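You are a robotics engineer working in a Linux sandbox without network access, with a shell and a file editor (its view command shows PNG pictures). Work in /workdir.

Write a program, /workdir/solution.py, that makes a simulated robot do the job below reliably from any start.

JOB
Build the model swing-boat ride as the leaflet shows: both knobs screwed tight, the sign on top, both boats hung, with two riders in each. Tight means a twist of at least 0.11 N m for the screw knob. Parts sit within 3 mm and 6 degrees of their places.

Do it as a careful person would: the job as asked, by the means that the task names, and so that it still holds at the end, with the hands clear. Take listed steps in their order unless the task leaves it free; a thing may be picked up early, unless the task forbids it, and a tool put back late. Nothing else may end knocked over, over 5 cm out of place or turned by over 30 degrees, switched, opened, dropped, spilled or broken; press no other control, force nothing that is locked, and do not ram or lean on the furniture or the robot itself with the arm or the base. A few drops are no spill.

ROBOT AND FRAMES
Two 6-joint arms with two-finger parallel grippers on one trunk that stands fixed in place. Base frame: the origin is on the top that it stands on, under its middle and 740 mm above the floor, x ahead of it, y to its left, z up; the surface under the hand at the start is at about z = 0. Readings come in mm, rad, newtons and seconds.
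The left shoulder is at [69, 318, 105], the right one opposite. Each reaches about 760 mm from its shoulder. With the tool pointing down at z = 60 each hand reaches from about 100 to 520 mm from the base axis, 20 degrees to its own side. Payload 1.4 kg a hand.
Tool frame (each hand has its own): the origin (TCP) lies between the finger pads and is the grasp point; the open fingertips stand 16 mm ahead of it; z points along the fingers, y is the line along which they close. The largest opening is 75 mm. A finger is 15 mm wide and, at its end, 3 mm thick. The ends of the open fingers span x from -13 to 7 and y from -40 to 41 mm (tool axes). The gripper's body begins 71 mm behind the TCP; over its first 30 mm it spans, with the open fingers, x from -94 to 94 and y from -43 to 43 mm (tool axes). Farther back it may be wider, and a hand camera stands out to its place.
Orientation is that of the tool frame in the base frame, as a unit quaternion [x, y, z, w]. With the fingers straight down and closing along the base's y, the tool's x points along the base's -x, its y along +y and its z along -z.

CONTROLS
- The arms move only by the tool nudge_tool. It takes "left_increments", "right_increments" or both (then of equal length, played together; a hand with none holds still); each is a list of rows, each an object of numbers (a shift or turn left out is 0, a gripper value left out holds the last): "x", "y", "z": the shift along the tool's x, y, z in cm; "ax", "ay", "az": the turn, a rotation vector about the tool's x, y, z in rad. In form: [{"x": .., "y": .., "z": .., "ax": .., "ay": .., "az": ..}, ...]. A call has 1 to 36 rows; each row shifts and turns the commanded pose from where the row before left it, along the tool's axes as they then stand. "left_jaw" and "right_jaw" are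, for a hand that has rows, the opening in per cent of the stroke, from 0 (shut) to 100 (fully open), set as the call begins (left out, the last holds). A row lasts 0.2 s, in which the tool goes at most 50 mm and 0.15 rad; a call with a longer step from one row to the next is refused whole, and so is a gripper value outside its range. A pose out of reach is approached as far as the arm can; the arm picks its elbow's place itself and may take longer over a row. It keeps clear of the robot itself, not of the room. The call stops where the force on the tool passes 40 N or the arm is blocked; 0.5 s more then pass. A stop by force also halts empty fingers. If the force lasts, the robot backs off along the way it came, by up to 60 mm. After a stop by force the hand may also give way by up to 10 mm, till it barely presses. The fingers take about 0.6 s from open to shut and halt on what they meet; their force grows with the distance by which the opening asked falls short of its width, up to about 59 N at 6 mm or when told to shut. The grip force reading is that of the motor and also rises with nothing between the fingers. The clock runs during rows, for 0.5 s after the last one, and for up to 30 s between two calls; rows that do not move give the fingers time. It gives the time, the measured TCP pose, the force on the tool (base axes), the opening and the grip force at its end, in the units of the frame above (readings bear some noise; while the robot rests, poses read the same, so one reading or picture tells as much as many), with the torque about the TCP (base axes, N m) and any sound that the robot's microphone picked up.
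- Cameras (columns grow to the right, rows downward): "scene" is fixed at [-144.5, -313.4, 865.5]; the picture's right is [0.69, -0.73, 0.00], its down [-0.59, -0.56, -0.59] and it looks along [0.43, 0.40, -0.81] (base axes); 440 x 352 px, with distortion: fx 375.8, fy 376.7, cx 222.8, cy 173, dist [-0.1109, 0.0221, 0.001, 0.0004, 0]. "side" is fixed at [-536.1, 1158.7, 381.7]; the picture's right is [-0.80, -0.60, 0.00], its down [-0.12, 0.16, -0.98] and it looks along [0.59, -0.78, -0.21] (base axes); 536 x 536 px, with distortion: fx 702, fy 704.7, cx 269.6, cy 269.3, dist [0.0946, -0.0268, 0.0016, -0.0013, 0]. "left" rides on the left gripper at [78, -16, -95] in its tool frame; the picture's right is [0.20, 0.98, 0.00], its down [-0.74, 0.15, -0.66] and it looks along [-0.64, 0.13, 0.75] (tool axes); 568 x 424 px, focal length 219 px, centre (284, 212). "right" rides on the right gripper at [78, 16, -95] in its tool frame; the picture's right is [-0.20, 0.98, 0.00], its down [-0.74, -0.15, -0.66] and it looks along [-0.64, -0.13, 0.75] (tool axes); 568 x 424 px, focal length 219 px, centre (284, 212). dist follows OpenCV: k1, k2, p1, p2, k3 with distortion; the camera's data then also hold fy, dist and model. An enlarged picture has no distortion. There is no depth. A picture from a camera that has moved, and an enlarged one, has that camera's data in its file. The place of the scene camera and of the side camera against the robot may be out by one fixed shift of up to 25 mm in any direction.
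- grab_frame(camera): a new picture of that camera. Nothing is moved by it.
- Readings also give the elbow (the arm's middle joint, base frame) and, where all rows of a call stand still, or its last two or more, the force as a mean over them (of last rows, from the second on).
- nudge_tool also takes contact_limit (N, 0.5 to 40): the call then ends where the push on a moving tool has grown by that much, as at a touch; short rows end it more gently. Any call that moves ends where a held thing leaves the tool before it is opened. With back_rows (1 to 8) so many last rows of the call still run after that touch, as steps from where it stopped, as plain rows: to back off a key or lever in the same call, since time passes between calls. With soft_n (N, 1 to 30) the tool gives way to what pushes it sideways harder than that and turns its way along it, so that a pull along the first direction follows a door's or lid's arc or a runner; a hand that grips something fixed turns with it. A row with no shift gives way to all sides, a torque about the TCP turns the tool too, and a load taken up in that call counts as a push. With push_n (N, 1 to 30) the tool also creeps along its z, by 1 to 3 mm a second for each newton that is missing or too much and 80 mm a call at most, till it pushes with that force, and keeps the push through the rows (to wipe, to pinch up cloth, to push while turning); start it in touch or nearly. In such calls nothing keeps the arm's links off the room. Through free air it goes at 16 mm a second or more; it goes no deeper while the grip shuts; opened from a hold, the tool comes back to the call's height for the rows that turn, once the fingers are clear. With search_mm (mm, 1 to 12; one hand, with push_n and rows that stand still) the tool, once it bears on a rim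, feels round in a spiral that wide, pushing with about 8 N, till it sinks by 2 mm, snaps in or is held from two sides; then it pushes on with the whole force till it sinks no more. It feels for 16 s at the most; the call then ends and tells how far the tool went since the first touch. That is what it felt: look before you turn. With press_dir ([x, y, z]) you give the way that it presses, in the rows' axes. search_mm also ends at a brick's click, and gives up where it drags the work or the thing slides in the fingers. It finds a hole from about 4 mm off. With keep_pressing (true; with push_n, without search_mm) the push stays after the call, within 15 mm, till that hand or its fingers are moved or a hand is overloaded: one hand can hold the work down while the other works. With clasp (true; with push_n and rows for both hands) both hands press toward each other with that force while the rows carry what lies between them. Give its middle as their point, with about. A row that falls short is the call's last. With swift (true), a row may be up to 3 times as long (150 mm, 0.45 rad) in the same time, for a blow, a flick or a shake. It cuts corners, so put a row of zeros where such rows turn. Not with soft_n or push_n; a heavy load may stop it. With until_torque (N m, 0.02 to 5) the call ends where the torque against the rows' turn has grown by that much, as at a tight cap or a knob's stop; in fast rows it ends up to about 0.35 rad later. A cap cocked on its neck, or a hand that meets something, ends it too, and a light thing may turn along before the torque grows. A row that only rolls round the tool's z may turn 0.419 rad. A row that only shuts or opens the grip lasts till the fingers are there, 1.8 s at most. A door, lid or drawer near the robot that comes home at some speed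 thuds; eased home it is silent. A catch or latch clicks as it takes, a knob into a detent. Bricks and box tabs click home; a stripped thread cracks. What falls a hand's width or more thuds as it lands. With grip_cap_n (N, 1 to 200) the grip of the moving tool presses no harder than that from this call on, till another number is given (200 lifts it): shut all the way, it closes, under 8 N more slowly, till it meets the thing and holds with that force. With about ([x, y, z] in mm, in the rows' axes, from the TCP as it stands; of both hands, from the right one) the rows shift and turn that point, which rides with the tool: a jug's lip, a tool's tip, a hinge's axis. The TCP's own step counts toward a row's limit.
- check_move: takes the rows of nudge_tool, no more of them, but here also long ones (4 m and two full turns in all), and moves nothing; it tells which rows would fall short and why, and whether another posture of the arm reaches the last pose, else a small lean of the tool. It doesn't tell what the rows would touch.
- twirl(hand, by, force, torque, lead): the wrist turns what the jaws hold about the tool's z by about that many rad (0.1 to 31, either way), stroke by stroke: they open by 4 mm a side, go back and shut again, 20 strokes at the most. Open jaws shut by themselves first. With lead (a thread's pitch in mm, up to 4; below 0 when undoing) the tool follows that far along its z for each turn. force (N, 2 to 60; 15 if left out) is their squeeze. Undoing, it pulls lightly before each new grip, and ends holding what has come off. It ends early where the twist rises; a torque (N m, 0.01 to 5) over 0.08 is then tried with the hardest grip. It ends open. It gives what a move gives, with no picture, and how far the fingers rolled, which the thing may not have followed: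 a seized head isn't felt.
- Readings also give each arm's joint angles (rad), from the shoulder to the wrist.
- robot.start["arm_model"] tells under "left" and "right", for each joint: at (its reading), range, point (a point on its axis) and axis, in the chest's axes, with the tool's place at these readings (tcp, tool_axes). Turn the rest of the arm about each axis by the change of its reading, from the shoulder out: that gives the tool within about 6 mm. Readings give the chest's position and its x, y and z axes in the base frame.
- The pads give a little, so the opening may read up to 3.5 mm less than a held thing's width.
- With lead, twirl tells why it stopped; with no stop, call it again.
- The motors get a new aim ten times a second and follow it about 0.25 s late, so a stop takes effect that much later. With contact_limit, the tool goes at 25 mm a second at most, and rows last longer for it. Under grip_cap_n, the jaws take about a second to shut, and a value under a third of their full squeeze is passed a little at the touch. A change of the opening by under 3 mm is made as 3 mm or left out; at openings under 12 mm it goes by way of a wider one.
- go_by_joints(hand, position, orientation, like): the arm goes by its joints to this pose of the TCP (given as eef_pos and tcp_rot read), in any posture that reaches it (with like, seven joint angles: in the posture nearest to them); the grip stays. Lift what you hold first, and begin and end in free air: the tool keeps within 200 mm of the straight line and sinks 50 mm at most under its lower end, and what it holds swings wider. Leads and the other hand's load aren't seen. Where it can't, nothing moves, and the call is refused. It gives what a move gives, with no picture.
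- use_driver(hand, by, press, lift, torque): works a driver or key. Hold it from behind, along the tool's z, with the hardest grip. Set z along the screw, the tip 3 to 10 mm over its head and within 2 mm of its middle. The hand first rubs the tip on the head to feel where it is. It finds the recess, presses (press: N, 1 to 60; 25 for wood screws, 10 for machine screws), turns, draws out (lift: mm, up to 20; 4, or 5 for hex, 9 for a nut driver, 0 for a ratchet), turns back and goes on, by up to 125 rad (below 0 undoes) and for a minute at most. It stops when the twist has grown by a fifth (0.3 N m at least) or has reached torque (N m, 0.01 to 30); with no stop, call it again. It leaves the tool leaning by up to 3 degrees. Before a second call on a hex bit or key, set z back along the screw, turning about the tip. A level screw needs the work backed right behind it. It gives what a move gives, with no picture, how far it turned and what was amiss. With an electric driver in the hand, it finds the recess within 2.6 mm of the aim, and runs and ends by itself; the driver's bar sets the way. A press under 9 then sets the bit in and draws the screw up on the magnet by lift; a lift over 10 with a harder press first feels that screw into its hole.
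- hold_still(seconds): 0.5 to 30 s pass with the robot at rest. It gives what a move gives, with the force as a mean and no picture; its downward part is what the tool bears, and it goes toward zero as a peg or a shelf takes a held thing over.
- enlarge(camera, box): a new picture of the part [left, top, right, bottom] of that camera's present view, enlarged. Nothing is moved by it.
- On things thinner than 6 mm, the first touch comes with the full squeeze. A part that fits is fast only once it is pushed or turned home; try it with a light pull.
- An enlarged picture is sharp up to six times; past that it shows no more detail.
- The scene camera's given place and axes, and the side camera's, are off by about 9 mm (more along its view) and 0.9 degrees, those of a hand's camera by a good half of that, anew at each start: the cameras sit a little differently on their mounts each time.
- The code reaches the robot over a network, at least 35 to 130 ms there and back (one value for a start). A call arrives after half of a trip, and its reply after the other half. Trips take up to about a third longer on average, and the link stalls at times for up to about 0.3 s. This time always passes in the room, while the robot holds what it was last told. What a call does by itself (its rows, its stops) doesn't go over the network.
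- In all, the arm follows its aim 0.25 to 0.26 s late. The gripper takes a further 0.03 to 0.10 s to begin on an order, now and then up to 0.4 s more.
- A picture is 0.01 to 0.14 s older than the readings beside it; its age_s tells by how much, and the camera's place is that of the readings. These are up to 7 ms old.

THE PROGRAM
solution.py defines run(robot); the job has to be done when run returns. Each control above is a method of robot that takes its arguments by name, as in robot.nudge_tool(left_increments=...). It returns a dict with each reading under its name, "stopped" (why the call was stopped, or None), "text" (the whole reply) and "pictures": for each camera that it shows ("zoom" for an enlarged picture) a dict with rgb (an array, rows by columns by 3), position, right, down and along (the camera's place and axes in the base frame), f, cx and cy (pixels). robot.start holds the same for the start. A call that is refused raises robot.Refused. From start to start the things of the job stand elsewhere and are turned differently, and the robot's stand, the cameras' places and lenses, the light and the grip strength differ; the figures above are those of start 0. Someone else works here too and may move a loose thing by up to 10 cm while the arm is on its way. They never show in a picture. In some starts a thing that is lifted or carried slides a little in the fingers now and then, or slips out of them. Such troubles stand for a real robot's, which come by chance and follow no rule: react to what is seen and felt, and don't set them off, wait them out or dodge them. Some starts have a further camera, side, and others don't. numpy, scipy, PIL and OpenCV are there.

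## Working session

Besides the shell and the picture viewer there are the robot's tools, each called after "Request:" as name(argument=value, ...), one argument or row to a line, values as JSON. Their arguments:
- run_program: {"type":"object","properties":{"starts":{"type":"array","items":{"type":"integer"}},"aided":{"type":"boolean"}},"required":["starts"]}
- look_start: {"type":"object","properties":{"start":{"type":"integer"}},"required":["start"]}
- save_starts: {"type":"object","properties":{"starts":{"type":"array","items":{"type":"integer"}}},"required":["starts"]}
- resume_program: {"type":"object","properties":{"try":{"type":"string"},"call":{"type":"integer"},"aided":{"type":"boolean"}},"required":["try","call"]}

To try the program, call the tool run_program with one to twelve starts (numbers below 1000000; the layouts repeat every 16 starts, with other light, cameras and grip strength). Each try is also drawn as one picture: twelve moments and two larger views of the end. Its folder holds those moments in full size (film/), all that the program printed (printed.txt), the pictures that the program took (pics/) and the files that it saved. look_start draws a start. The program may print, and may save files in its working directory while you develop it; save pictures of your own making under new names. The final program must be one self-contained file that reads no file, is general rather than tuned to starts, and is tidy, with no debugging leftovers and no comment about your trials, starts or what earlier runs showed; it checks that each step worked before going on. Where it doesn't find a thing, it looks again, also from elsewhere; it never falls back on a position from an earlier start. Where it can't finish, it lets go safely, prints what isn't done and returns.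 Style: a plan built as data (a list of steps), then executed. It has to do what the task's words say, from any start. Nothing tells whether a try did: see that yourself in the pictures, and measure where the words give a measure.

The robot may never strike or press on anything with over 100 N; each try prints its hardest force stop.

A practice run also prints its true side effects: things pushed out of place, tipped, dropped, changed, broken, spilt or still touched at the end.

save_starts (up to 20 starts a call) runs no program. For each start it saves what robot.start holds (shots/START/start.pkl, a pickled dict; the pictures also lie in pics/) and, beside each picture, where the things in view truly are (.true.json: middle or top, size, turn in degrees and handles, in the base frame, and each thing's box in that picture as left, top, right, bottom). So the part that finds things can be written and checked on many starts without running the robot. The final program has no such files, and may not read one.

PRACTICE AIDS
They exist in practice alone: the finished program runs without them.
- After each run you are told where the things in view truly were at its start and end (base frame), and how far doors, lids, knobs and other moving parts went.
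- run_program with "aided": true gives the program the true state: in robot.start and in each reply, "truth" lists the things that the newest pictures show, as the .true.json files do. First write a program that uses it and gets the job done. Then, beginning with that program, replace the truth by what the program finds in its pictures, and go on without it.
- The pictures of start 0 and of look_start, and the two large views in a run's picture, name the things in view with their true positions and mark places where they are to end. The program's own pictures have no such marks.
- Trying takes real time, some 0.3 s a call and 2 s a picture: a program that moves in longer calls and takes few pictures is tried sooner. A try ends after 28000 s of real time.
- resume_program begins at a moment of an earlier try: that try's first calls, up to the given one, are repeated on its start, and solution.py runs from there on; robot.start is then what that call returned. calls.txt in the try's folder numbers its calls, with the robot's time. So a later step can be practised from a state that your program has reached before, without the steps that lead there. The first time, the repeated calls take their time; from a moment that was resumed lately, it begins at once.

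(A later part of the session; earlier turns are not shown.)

```bash
cd /workdir/dev; wc -l p*.py devlib.py x*.py | tail -40; cat p0_head.py p1_geom.py p2_vision.py p3_kin.py
```

```text
    9 p0_head.py
  163 p1_geom.py
  134 p2_vision.py
   83 p3_kin.py
   68 p4_parts.py
  131 p5_track.py
  129 p6_arm.py
  138 p7_plan.py
  102 p8_act.py
  115 p8a_find.py
  105 p9_steps.py
  101 p9a_build.py
   70 devlib.py
   13 x1.py
   11 x10.py
   33 x11.py
   10 x12.py
   11 x13.py
   18 x14.py
   10 x15.py
   11 x16.py
   25 x2.py
   10 x3.py
   13 x4.py
   19 x5.py
   34 x6.py
   33 x7.py
   26 x8.py
   31 x9.py
   34 xj.py
   48 xlib.py
 1738 total
"""Builds the model swing-boat ride in the order of its leaflet."""
import itertools

import cv2
import numpy as np
from scipy.spatial import ConvexHull
from scipy.spatial.transform import Rotation


# ---------------------------------------------------------------- geometry

X, Y, Z = np.eye(3)


def unit(v):
    return v / np.maximum(np.linalg.norm(v, axis=-1, keepdims=True), 1e-12)


def turn(vector):
    """Rotation matrix of a rotation vector (rad)."""
    return cv2.Rodrigues(np.asarray(vector, float))[0]


def turn_of(matrix):
    """Rotation vector (rad) of a rotation matrix."""
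    return Rotation.from_matrix(matrix[:3, :3]).as_rotvec()


def pose(position=(0, 0, 0), rotation=None):
    T = np.eye(4)
    T[:3, 3] = position
    if rotation is not None:
        T[:3, :3] = rotation
    return T


def shift(x=0.0, y=0.0, z=0.0):
    return pose((x, y, z))


def spin(axis, degrees):
    return pose(rotation=turn(axis * np.radians(degrees)))


def inverse(T):
    return pose(-T[:3, :3].T @ T[:3, 3], T[:3, :3].T)


def apply(T, points):
    return np.asarray(points, float) @ T[:3, :3].T + T[:3, 3]


def small(step):
    """Pose of six numbers: a shift (mm) and a rotation vector (rad)."""
    return pose(step[:3], turn(step[3:]))


def gap(A, B):
    """Shift and rotation vector, in the common frame's axes, that take pose A to pose B."""
    return np.r_[B[:3, 3] - A[:3, 3], turn_of(B[:3, :3] @ A[:3, :3].T)]


def between(A, B, part):
    step = gap(A, B) * part
    return pose(A[:3, 3] + step[:3], turn(step[3:]) @ A[:3, :3])


def heading(T):
    return np.degrees(np.arctan2(T[1, 0], T[0, 0]))


def lean(T):
    return np.degrees(np.arccos(np.clip(T[2, 2], -1, 1)))


class Solid:
    """A convex piece of one colour."""

    def __init__(self, points, colour):
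        points = np.asarray(points, float)
        hull = ConvexHull(points)
        _, first, face = np.unique(hull.equations.round(5) + 0.0, axis=0, return_index=True, return_inverse=True)
        self.planes, self.colour = hull.equations[first], colour
        self.corners = points[hull.vertices]
        self.middle = (self.corners.min(0) + self.corners.max(0)) / 2
        self.radius = np.linalg.norm(self.corners - self.middle, axis=1).max()
        face = face.ravel()
        self.edges = [(points[a], points[b], self.planes[face[i], :3], self.planes[face[j], :3])
                      for i, corners in enumerate(hull.simplices)
                      for k, j in enumerate(hull.neighbors[i]) if i < j and face[i] != face[j]
                      for a, b in [np.delete(corners, k)]]

    def depth(self, points):
        """How far outside (above 0) or inside (below 0) the points lie."""
        return (points @ self.planes[:, :3].T + self.planes[:, 3]).max(1)

    def hit(self, origin, rays):
        """Distance along each unit ray to the piece, inf where it misses."""
        found = np.full(len(rays), np.inf)
        to_middle = self.middle - origin
        near = np.flatnonzero(to_middle @ to_middle - np.maximum(rays @ to_middle, 0) ** 2 < self.radius ** 2)
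        if len(near):
            slope = rays[near] @ self.planes[:, :3].T
            reach = -(self.planes[:, :3] @ origin + self.planes[:, 3]) / np.where(abs(slope) < 1e-9, 1e-9, slope)
            enter = np.where(slope < -1e-9, reach, 0).max(1)
            leave = np.where(slope < -1e-9, np.inf, reach).min(1)
            found[near] = np.where(enter < leave, enter, np.inf)
        return found


def box(x, y, z, colour):
    return Solid([(a, b, c) for a in x for b in y for c in z], colour)


def slab(outline, axis, half, colour):
    """An outline (across, up), thickened along the x (0) or y (1) axis."""
    return Solid([(s, a, up) if axis == 0 else (a, s, up) for a, up in outline for s in (-half, half)], colour)


def circle(radius, count=24):
    angle = (np.arange(count) + 0.5) * 2 * np.pi / count
    return radius * (1 + (np.pi / count) ** 2 / 3) * np.c_[np.cos(angle), np.sin(angle)]


def lathe(profile, colour, axis=2, count=24):
    """A turned piece from (radius, height) pairs, round the z (2) or x (0) axis."""
    return Solid([(a, b, h) if axis == 2 else (h, a, b) for r, h in profile for a, b in circle(r, count)], colour)


def oblong(half_x, half_y):
    return np.array([(-half_x, -half_y), (half_x, -half_y), (half_x, half_y), (-half_x, half_y)], float)


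class Shape:
    """A thing's solids and the rims of its holes, with points spread along all their edges."""

    def __init__(self, solids, rims=(), spacing=1.5):
        self.solids = solids
        rows = []
        for index, solid in enumerate(solids):
            rows += [(a, b, m, n, index, False) for a, b, m, n in solid.edges]
        for index, outline, height in rims:
            loop = np.c_[outline, np.full(len(outline), height)]
            rows += [(a, b, Z, unit(np.cross(Z, b - a)), index, True) for a, b in zip(loop, np.roll(loop, -1, 0))]
        counts = [max(1, round(np.linalg.norm(row[1] - row[0]) / spacing)) for row in rows]
        start, end, first, second, owner, rim = (np.repeat(np.array(column), counts, axis=0) for column in zip(*rows))
        points = start + (end - start) * np.concatenate([(np.arange(n) + 0.5) / n for n in counts])[:, None]
        free = np.all([solid.depth(points) > -0.2 for solid in solids], axis=0)
        self.points, self.tangents = points[free], unit(end - start)[free]
        self.first, self.second, self.owner, self.rim = first[free], second[free], owner[free], rim[free]
        self.corners = np.vstack([solid.corners for solid in solids])
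        self.low, self.high = self.corners.min(0), self.corners.max(0)
        self.middle = (self.low + self.high) / 2
        self.radius = np.linalg.norm(self.corners - self.middle, axis=1).max()
        self.planes = np.vstack([solid.planes for solid in solids])
        self.firsts = np.cumsum([0] + [len(solid.planes) for solid in solids[:-1]])
        probes = np.vstack([self.corners, self.points])
        self.probes = probes[np.unique(probes // 2.5, axis=0, return_index=True)[1]]

    def distance(self, points, cap):
        """How far the nearest of the points is from the shape, up to the cap; below 0 inside."""
        near = points[np.all((points > self.low - cap) & (points < self.high + cap), axis=1)]
        if not len(near):
            return cap
        return min(cap, np.maximum.reduceat(near @ self.planes[:, :3].T + self.planes[:, 3], self.firsts, axis=1).min())


def apart(first, A, second, B, cap):
    """Distance between two shapes at the poses A and B, up to the cap."""
    T = inverse(A) @ B
    cap = first.distance(apply(T, second.probes), cap)
    return second.distance(apply(inverse(T), first.probes), cap) if cap > 0 else cap


# ---------------------------------------------------------------- seeing

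# Colour: hue range (degrees), saturation range and brightness range.
COLOURS = {
    "green": ((95, 175), (0.2, 2), (0.08, 2)),
    "red": ((-20, 11), (0.36, 2), (0.15, 2)),
    "yellow": ((38, 68), (0.33, 2), (0.35, 2)),
    "orange": ((8, 31), (0.62, 2), (0.4, 2)),
    "blue": ((-155, -110), (0.3, 2), (0.12, 2)),
    "wood": ((16, 40), (0.27, 0.75), (0.15, 2)),
    "white": ((-999, 999), (-1, 0.22), (0.5, 2)),
    "dark": ((-999, 999), (-1, 2), (-1, 0.36)),
    "finger": ((-999, 999), (-1, 0.3), (-1, 0.55)),
}
SOFTNESS = (5.0, 0.12, 0.15)


def likeness(rgb, colour):
    """How well (0 to 1) pixels, as floats from 0 to 1, match a named colour."""
    hsv = cv2.cvtColor(rgb, cv2.COLOR_RGB2HSV)
    hsv[..., 0] = (hsv[..., 0] + 180) % 360 - 180
    match = 1.0
    for k, (low, high) in enumerate(COLOURS[colour]):
        match = match * np.clip(0.5 + np.minimum(hsv[..., k] - low, high - hsv[..., k]) / SOFTNESS[k], 0, 1)
    return match


def camera_pose(data):
    return pose(data["position"], Rotation.from_matrix(np.c_[data["right"], data["down"], data["along"]]).as_matrix())


class Picture:
    """An undistorted picture; points are given in the camera's frame (right, down, along)."""

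    def __init__(self, data, camera):
        self.rgb, self.camera = data["rgb"].astype(np.float32) / 255, camera
        self.f, self.centre = data["f"], np.array([data["cx"], data["cy"]]) - 0.5
        self.size = np.array(self.rgb.shape[1::-1])

    def project(self, points):
        return points[..., :2] / np.maximum(points[..., 2:], 1e-3) * self.f + self.centre

    def rays(self, pixels):
        return unit(np.c_[(pixels - self.centre) / self.f, np.ones(len(pixels))])

    def holds(self, pixels, margin=0):
        return np.all((pixels >= margin) & (pixels <= self.size - 1 - margin), axis=-1)

    def sample(self, pixels):
        pixels = pixels.astype(np.float32)
        return cv2.remap(self.rgb, pixels[..., 0], pixels[..., 1], cv2.INTER_LINEAR, borderMode=cv2.BORDER_REPLICATE)


def cast(rays, scene):
    """Distance to, and colour of, what each ray from the camera meets first; scene lists (shape, pose)."""
    nearest, colour = np.full(len(rays), np.inf), np.full(len(rays), "", dtype="U8")
    for shape, T in scene:
        middle = apply(T, shape.middle)
        near = np.flatnonzero(middle @ middle - np.maximum(rays @ middle, 0) ** 2 < shape.radius ** 2)
        if len(near):
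            origin, local = inverse(T)[:3, 3], rays[near] @ T[:3, :3]
            for solid in shape.solids:
                distance = solid.hit(origin, local)
                first = distance < nearest[near]
                nearest[near[first]], colour[near[first]] = distance[first], solid.colour
    return nearest, colour


def outline(picture, shape, T, scene, most=220):
    """Edge points of a shape that should show in the picture: indices, and outward normals in it."""
    view = shape.points - inverse(T)[:3, 3]
    facing = np.sum(view * shape.first, 1), np.sum(view * shape.second, 1)
    index = np.flatnonzero(np.where(shape.rim, facing[0] < -0.15 * np.linalg.norm(view, axis=1),
                                    facing[0] * facing[1] < 0))
    points = apply(T, shape.points[index])
    pixels = picture.project(points)
    keep = (points[:, 2] > 15) & picture.holds(pixels, 4)
    keep &= np.array([solid.colour in COLOURS for solid in shape.solids])[shape.owner[index]]
    index, points, pixels = index[keep], points[keep], pixels[keep]
    if not len(index):
        return index, pixels
    ahead = picture.project(points + 0.1 * shape.tangents[index] @ T[:3, :3].T) - pixels
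    normals = unit(ahead[:, ::-1] * [1, -1])
    outward = np.where(shape.rim[index, None], shape.second[index], shape.first[index] + shape.second[index])
    middles = apply(T, np.array([solid.middle for solid in shape.solids])[shape.owner[index]])
    inner = np.where(shape.rim[index, None], points - 0.1 * outward @ T[:3, :3].T, points + 0.01 * (middles - points))
    normals *= np.where(np.sum((picture.project(inner) - pixels) * normals, 1) > 0, -1, 1)[:, None]
    cell = np.c_[pixels // 2.5, np.round(normals)].astype(int)
    pick = np.sort(np.unique(cell, axis=0, return_index=True)[1])
    pick = pick[np.linspace(0, len(pick) - 1, min(len(pick), 2 * most)).astype(int)]
    index, points, pixels, normals = index[pick], points[pick], pixels[pick], normals[pick]

    distance = np.linalg.norm(points, axis=1)
    own = np.array([solid.colour for solid in shape.solids])[shape.owner[index]]
    depth, colour = cast(picture.rays(np.vstack([pixels - 1.5 * normals, pixels + 2.5 * normals])), scene)
    (inside, outside), (near, far) = colour.reshape(2, -1), depth.reshape(2, -1)
    slack = np.where(shape.rim[index], 3 + 20 * distance / picture.f, 0)
    keep = (inside == own) & (cast(unit(points), scene)[0] > distance - 1.5)
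    keep &= np.where(shape.rim[index], (outside == own) & (np.minimum(near, far) > distance - slack),
                     (outside != own) & (far > distance - 6))
    pick = np.flatnonzero(keep)
    pick = pick[np.linspace(0, len(pick) - 1, min(len(pick), most)).astype(int)]
    return index[pick], normals[pick]


def find_edges(picture, pixels, normals, colours, rims, reach):
    """Searches along each normal for the thing's edge: offsets (px) and how clear each edge is (0 to 1)."""
    band = 3
    offsets = np.arange(-reach - band - 1, reach + band + 2)
    line = pixels[:, None] + offsets[None, :, None] * normals[:, None]
    across = (normals[:, ::-1] * [1, -1])[:, None]
    rgb = sum(picture.sample(line + side * across) for side in (-1, 0, 1)) / np.float32(3)
    level = np.zeros(rgb.shape[:2])
    for colour in set(colours):
        level[colours == colour] = likeness(rgb[colours == colour], colour)
    total, light = np.cumsum(level, 1), np.cumsum(rgb[..., 1] + 0.02, 1)
    at = np.arange(band + 1, len(offsets) - band - 1)
    within, beyond = (total[:, at - 1] - total[:, at - band - 1]) / band, (total[:, at + band] - total[:, at]) / band
    brightening = (light[:, at + band] - light[:, at]) / (light[:, at - 1] - light[:, at - band - 1])
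    step = np.where(rims[:, None], np.clip(3 - 3 * brightening, 0, 1) * within, within - beyond)
    step = np.where((colours == "finger")[:, None], np.clip(3 - 3 / brightening, 0, 1) * within, step)
    slope = np.zeros(rgb.shape[:2])
    slope[:, 1:-1] = np.linalg.norm(rgb[:, 2:] - rgb[:, :-2], axis=2)
    clear = np.maximum(step, 0) * np.clip(slope[:, at] / 0.15, 0, 1)
    clear *= picture.holds(line[:, at], 2)
    score = clear * (1 + slope[:, at]) * np.exp(-0.5 * (offsets[at] / (reach + 1)) ** 2)
    rows, best = np.arange(len(pixels)), score.argmax(1)
    around = at[best, None] + np.arange(-1, 2)
    peak = np.take_along_axis(around, slope[rows[:, None], around].argmax(1)[:, None], 1)[:, 0]
    before, top, after = (slope[rows, peak + k] for k in (-1, 0, 1))
    fine = np.clip(0.5 * (after - before) / np.maximum(2 * top - before - after, 1e-3), -0.7, 0.7)
    return offsets[peak] + fine, clear[rows, best]


# ---------------------------------------------------------------- the arms' kinematics

JOINTS = [0, 1, 3, 4, 5, 6]
DOWN = np.diag([-1.0, 1.0, -1.0, 1.0])


def tool_pose(position, azimuth, tilt):
    """Fingers closing level, leaning from straight down toward the azimuth by the tilt (degrees)."""
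    return pose(position) @ spin(Z, azimuth) @ spin(Y, -tilt) @ DOWN


def wrap(angle):
    return (angle + np.pi) % (2 * np.pi) - np.pi


class Kinematics:
    """One arm as its motors read it: a turning base, three parallel hinges and a two-joint wrist."""

    def __init__(self, model, chest):
        self.at = np.array(model["at"])[JOINTS]
        self.low, self.high = np.array(model["range"])[JOINTS].T
        self.points = np.array(model["point"])[JOINTS] + chest
        self.axes = unit(np.array(model["axis"])[JOINTS])
        self.tool = pose(np.add(model["tcp"], chest), Rotation.from_matrix(np.transpose(model["tool_axes"])).as_matrix())
        self.crosses = np.cross(self.axes[:, None], -np.eye(3))
        along = np.linalg.lstsq(np.c_[self.axes[4], -self.axes[5]], self.points[5] - self.points[4], rcond=None)[0]
        wrist = self.points[4] + along[0] * self.axes[4]
        self.wrist = apply(inverse(self.tool), wrist)
        self.roll_axis, self.bend_axis = self.axes[5] @ self.tool[:3, :3], self.axes[4] @ self.tool[:3, :3]
        out = np.cross(self.axes[1], Z)
        self.azimuth = np.arctan2(out[1], out[0])
        flat = lambda v: v @ out + 1j * v[..., 2]
        chain = flat(np.vstack([self.points[1:4], wrist]) - self.points[0])
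        self.shoulder, self.links = chain[0], np.diff(chain)
        self.bend_way = np.sign(np.cross(self.axes[4], self.axes[5]) @ self.axes[1])
        self.roll_way = flat(self.axes[5])
        self.bend = np.arcsin(self.axes[5] @ self.axes[1])
        self.bend_flat = flat(self.axes[4])

    def forward(self, q):
        """The tool's pose, and each joint's axis and point."""
        angle = (q - self.at)[:, None, None]
        turns = np.eye(3) + np.sin(angle) * self.crosses + (1 - np.cos(angle)) * self.crosses @ self.crosses
        R, t, axes, points = np.eye(3), np.zeros(3), np.zeros((6, 3)), np.zeros((6, 3))
        for j in range(6):
            axes[j], points[j] = R @ self.axes[j], R @ self.points[j] + t
            R = R @ turns[j]
            t = points[j] - R @ self.points[j]
        return pose(t, R) @ self.tool, axes, points

    def jacobian(self, q, point=None, on_tool=(0, 0, 0)):
        """Shift of a point riding on the tool, and the tool's turn, for each joint's turn."""
        T, axes, points = self.forward(q)
        return np.vstack([np.cross(axes, (apply(T, on_tool) if point is None else point) - points).T, axes.T])

    def solve(self, T):
        """Joint angles for a tool pose, elbow up; None where the arm is too short."""
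        wrist = apply(T, self.wrist) - self.points[0]
        azimuth = np.arctan2(wrist[1], wrist[0])
        out = np.array([np.cos(azimuth), np.sin(azimuth), 0])
        side, roll_axis = np.cross(Z, out), T[:3, :3] @ self.roll_axis
        pitch = (roll_axis @ out + 1j * roll_axis[2]) / self.roll_way
        pitch /= abs(pitch) + 1e-12
        span = wrist @ out + 1j * wrist[2] - pitch * self.links[2] - self.shoulder
        upper, fore = abs(self.links[:2])
        cosine = (abs(span) ** 2 + upper ** 2 - fore ** 2) / (2 * abs(span) * upper)
        if abs(cosine) > 1:
            return None
        elbow = upper * span / abs(span) * np.exp(1j * np.arccos(cosine))
        hinges = np.diff(np.r_[0, -np.angle([elbow / self.links[0], (span - elbow) / self.links[1], pitch])])
        bend_axis = (pitch * self.bend_flat).real * out + (pitch * self.bend_flat).imag * Z
        carried = T[:3, :3] @ self.bend_axis
        change = np.r_[(azimuth - self.azimuth) * self.axes[0, 2], hinges,
                       (np.arcsin(np.clip(roll_axis @ side, -1, 1)) - self.bend) * self.bend_way,
                       np.arctan2(np.cross(bend_axis, carried) @ roll_axis, bend_axis @ carried)]
        middle = (self.low + self.high) / 2
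        return middle + wrap(self.at + change - middle)

    def room(self, q):
        """How far (rad) the joints are from their ends."""
        return -1.0 if q is None else float(np.minimum(q - self.low, self.high - q).min())
```

```bash
cd /workdir/dev; cat p4_parts.py p5_track.py
```

```text
# ---------------------------------------------------------------- the kit and the gripper (mm)

BASE_TOP, BOARD_TOP = 22.0, 20.0
SLOT_X, TENON_DEPTH = 100.0, 14.0
SHOULDER, STUD_TOP, BEAM_HALF = 135.0, 156.0, 6.0
TAB_DEPTH, HANGER_X, PIVOT = 11.0, 50.0, 107.0
DECK, SEAT_Y, SEAT_DEPTH = 21.8, 29.0, 15.0
SIDES = (-1, 1)


def mirrored(half_outline):
    return [(side * a, up) for side in SIDES for a, up in half_outline]


def kit_shapes():
    frame = [slab(mirrored([(56.3, 0), (52, 11.8)]), 0, 5.8, "red"),
             slab(mirrored([(14.3, 112), (11.8, SHOULDER)]), 0, 5.8, "red"),
             box((-5.8, 5.8), (-30, 30), (-TENON_DEPTH, 0), "tenon"),
             box((-3.7, 3.7), (-26, 26), (56.3, 64), "yellow"),
             lathe([(3, SHOULDER), (3, STUD_TOP - 1), (2, STUD_TOP)], "brass", count=12)]
    frame += [slab([(s * 52, 11.8), (s * 40.5, 11.8), (s * 2.8, 112), (s * 14.3, 112)], 0, 5.8, "red") for s in SIDES]
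    beam = [box((-20, 20), (-9, 9), (-BEAM_HALF, BEAM_HALF), "yellow")]
    beam += [box((s * 88.2, s * 112), (-11, 11), (-BEAM_HALF, BEAM_HALF), "yellow") for s in SIDES]
    beam += [lathe([(5, s * 20), (5, s * 88.2)], "yellow", 0) for s in SIDES]
    beam += [lathe([(7.8, s * x - 0.9), (7.8, s * x + 0.9)], "green", 0) for s in SIDES for x in (41.2, 59.2)]
    boat = [slab(mirrored([(28.2, 0), (43.9, 9), (49.1, DECK)]), 0, 14.8, "orange")]
    boat += [slab([(s * 43, DECK), (s * 49.1, DECK), (s * 51.8, 28.5)], 0, 14.8, "orange") for s in SIDES]
    boat += [slab(piece, 0, 3.8, "white") for piece in (
        [(-3, DECK), (3, DECK), (3, 48.7), (-3, 51.2)], [(3, 48.7), (-3, 51.2), (12, 71), (18.2, 69)],
        [(12, 71), (18.2, 69), (18.2, 103.5), (12, 103.5)],
        [(18.2, 103.5), (12, 103.5), (0, 117.2), (0, 135.4), (12.1, 131.4)],
        [(-17.9, 103.5), (-11, 103.5), (0, 117.2), (0, 135.4), (-12.1, 131.4)])]
    knob = [lathe([(12.9, 6.7), (13.1, 11.4), (13.1, 20.3), (10.1, 24.8)], "blue"),
            lathe([(10.1, 24.8), (5.5, 27.4), (1, 28.4)], "yellow"), lathe([(9, 0), (9, 6.7)], "brass")]
    rider = [lathe([(8.8, 0), (8.8, 19.4), (3.6, 23.5)], "blue"), lathe([(4, 23.5), (7, 28), (7, 33)], "skin"),
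             lathe([(7.5, 33), (7.5, 36), (4, 38.5), (1, 39)], "dark")]
    sign = [slab(mirrored([(34, 0), (34, 26), (17.9, 32.9)]) + [(0, 36)], 1, 3, "white"),
            box((-12, 12), (-3, 3), (-TAB_DEPTH, 0), "tenon")]
    return {
        "board": Shape([box((-120, 120), (-140, 140), (0, BOARD_TOP), "wood")]),
        "base": Shape([box((-125, 125), (-65, 65), (0, BASE_TOP), "green")],
                      [(0, oblong(6.35, 30.5) + [s * SLOT_X, 0], BASE_TOP) for s in SIDES]),
        "frame": Shape(frame),
        "beam": Shape(beam, [(0, oblong(12.6, 3.6), BEAM_HALF)]
                      + [(k + 1, circle(3.7, 16) + [s * SLOT_X, 0], BEAM_HALF) for k, s in enumerate(SIDES)]),
        "boat": Shape(boat, [(0, circle(9.5) + [0, s * SEAT_Y], DECK) for s in SIDES]),
        "knob": Shape(knob), "rider": Shape(rider), "sign": Shape(sign),
    }


def finger_shape(side):
    """One finger, its pad at y = 0. A cut gives z, then x, inner y and outer y at its two edges."""
    cuts = [(15.8, -3.9, 0, 2, 6.1, 0, 2.7), (12, -8.4, 0, 4.4, 6.4, -0.2, 3.5), (-10.6, -28.2, 0.7, 6.1, 6.4, 0.6, 7.4),
            (-23.7, -42, 1.6, 10.1, 6.7, 1.4, 12.4), (-46.6, -77.4, 5, 14, 6.8, 2.7, 21.9), (-62, -94, 5, 20, 7, 3, 27)]
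    rings = [[(x, side * y, cut[0]) for x, *ys in (cut[1:4], cut[4:]) for y in ys] for cut in cuts]
    return Shape([Solid(a + b, "finger" if a[0][2] > -40 else "steel") for a, b in zip(rings, rings[1:])], spacing=2)


def palm_shape():
    motor = Solid([(x - 44.5, y, z) for x, y in circle(33, 12) for z in (-87, -200)], "steel")
    return Shape([box((-94, 8), (-45, 45), (-90, -60), "steel"), motor,
                  box((-20, 65), (-25, 25), (-134, -112), "steel")], spacing=8)


def camera_shape():
    return Shape([box((-20, 20), (-20, 20), (-34, -1), "steel")], spacing=8)


# ---------------------------------------------------------------- what the robot believes

def adjoint(T):
    """Takes a small shift and turn in T's own axes to the same motion in the outer frame."""
    A = np.zeros((6, 6))
    A[:3, :3] = A[3:, 3:] = T[:3, :3]
    A[:3, 3:] = np.cross(T[:3, 3], T[:3, :3].T).T
    return A


def spread(x=0.0, y=0.0, z=0.0, about_x=0.0, about_y=0.0, about_z=0.0):
    """Standard deviations of a pose, given in mm and degrees."""
    return np.r_[x, y, z, np.radians([about_x, about_y, about_z])]


class Body:
    """Something that rides on a parent (or the table); its pose's error is six entries of the world's state."""

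    def __init__(self, world, kind, shape, parent, local, doubt):
        self.world, self.kind, self.shape, self.parent, self.local = world, kind, shape, parent, local
        self.slots, self.found = world.grow(doubt), True
        world.bodies.append(self)

    @property
    def pose(self):
        own = self.local @ small(self.world.state[self.slots])
        return own if self.parent is None else self.parent.pose @ own

    def motions(self):
        """How each entry of the state moves this body."""
        G = np.zeros((6, len(self.world.state))) if self.parent is None else self.parent.motions()
        G[:, self.slots] += adjoint(self.pose)
        return G

    def loosen(self, doubt, frame=None):
        """Adds doubt, given in the axes of a frame (the body's own if left out)."""
        A = np.diag(doubt) if frame is None else adjoint(inverse(self.pose) @ frame) * doubt
        self.world.doubt[self.slots, self.slots] += A @ A.T

    def put(self, parent, T, doubt, frame=None):
        """From now on the body rides on this parent; it stands at T."""
        self.parent, self.local = parent, T if parent is None else inverse(parent.pose) @ T
        self.world.doubt[self.slots, :] = self.world.doubt[:, self.slots] = 0
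        self.loosen(doubt, frame)

    def rides_on(self, other):
        return self is other or (self.parent is not None and self.parent.rides_on(other))


class World:
    """Poses of all things and the errors of both arms, kept in one Kalman filter."""

    def __init__(self):
        self.state, self.doubt, self.bodies = np.zeros(0), np.zeros((0, 0)), []

    def grow(self, doubt):
        slots = slice(len(self.state), len(self.state) + len(doubt))
        self.state, self.doubt = np.r_[self.state, np.zeros(len(doubt))], np.pad(self.doubt, (0, len(doubt)))
        self.doubt[slots, slots] = np.diag(np.square(doubt))
        return slots

    def scene(self, camera):
        view = inverse(camera)
        return [(body.shape, view @ body.pose) for body in self.bodies if body.shape and body.found]

    def levers(self, picture, body, points, normals):
        """Edge points in the picture, and how far each moves along its normal for a small motion of the body."""
        C, points = picture.camera.pose, apply(body.pose, points)
        seen = apply(inverse(C), points)
        push = np.c_[normals, -np.sum(normals * seen[:, :2], 1) / seen[:, 2]] * picture.f / seen[:, 2:] @ C[:3, :3].T
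        return picture.project(seen), np.c_[push, np.cross(points, push)], picture.f / seen[:, 2]

    def pin(self, picture, body, blur):
        """Takes the body's middle to lie where it now shows in the picture, within the blur (mm)."""
        _, levers, scale = self.levers(picture, body, [body.shape.middle] * 2, np.eye(2))
        H = levers @ (body.motions() - picture.camera.motions()) / (blur * scale[:, None])
        self.doubt = self.doubt - self.doubt @ H.T @ np.linalg.solve(H @ self.doubt @ H.T + np.eye(2), H @ self.doubt)

    def fit(self, pictures, bodies):
        """Moves the state till the bodies' outlines lie on the pictures' edges; gives the new doubt and each body's match."""
        prior, doubt, match = self.state.copy(), self.doubt, {}
        reaches, outlines = {}, {}
        for stage in range(7):
            scenes = {picture: self.scene(picture.camera.pose) for picture in pictures}
            sightings, last = [], stage > 0
            for picture, body in itertools.product(pictures, bodies):
                key = picture, body
                if reaches.get(key, np.inf) > 7:
                    outlines[key] = outline(picture, body.shape, inverse(picture.camera.pose) @ body.pose, scenes[picture])
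                index, normals = outlines[key]
                if len(index) < 8:
                    reaches[key] = 8 if stage < 2 else 0
                    continue
                G = body.motions() - picture.camera.motions()
                pixels, levers, scale = self.levers(picture, body, body.shape.points[index], normals)
                wander = np.sqrt(np.percentile(np.sum(levers @ (G @ doubt @ G.T) * levers, 1), 80))
                reach = int(np.clip(max(3 * wander + 1, 0.4 * reaches.get(key, 0)), 3, 45))
                reaches[key], last = reach, last and reach <= max(4, 0.8 * scale.mean())
                if reach > 1.2 * body.shape.radius * scale.mean():
                    continue
                colours = np.array([solid.colour for solid in body.shape.solids])[body.shape.owner[index]]
                offsets, clear = find_edges(picture, pixels, normals, colours, body.shape.rim[index], reach)
                noise = np.hypot(max(0.4, reach / 7), 0.2 * scale)
                weight = clear * (clear > 0.25) * min(1, 30 / len(index)) / noise ** 2
                sightings.append((picture, body, index, normals, pixels + offsets[:, None] * normals, weight, noise, clear))
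            for _ in range(3):
                information, pull, match = np.zeros_like(doubt), np.zeros_like(prior), {}
                for picture, body, index, normals, edges, weight, noise, clear in sightings:
                    G = body.motions() - picture.camera.motions()
                    pixels, levers, scale = self.levers(picture, body, body.shape.points[index], normals)
                    miss = np.sum((edges - pixels) * normals, 1)
                    trust = weight / (1 + (miss / (2 * noise)) ** 2)
                    swelling = trust / (trust.sum() + 1 / (0.3 ** 2 + (0.2 * scale.mean()) ** 2))
                    weighted = (levers - swelling @ levers).T * trust
                    information += G.T @ (weighted @ levers) @ G
                    pull += G.T @ (weighted @ miss)
                    close = (clear > 0.25) & (abs(miss) < np.maximum(1.2, 0.7 * scale))
                    match[body] = np.add(match.get(body, (0, 0)), (close.sum(), len(close)))
                doubt = np.linalg.solve(np.eye(len(prior)) + self.doubt @ information, self.doubt)
                self.state = prior + doubt @ (pull + information @ (self.state - prior))
            if last:
                break
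        return (doubt + doubt.T) / 2, {body: good / count for body, (good, count) in match.items()}

    def absorb(self, doubt):
        self.doubt = doubt
        for body in self.bodies:
            body.local = body.local @ small(self.state[body.slots])
            self.state[body.slots] = 0
```

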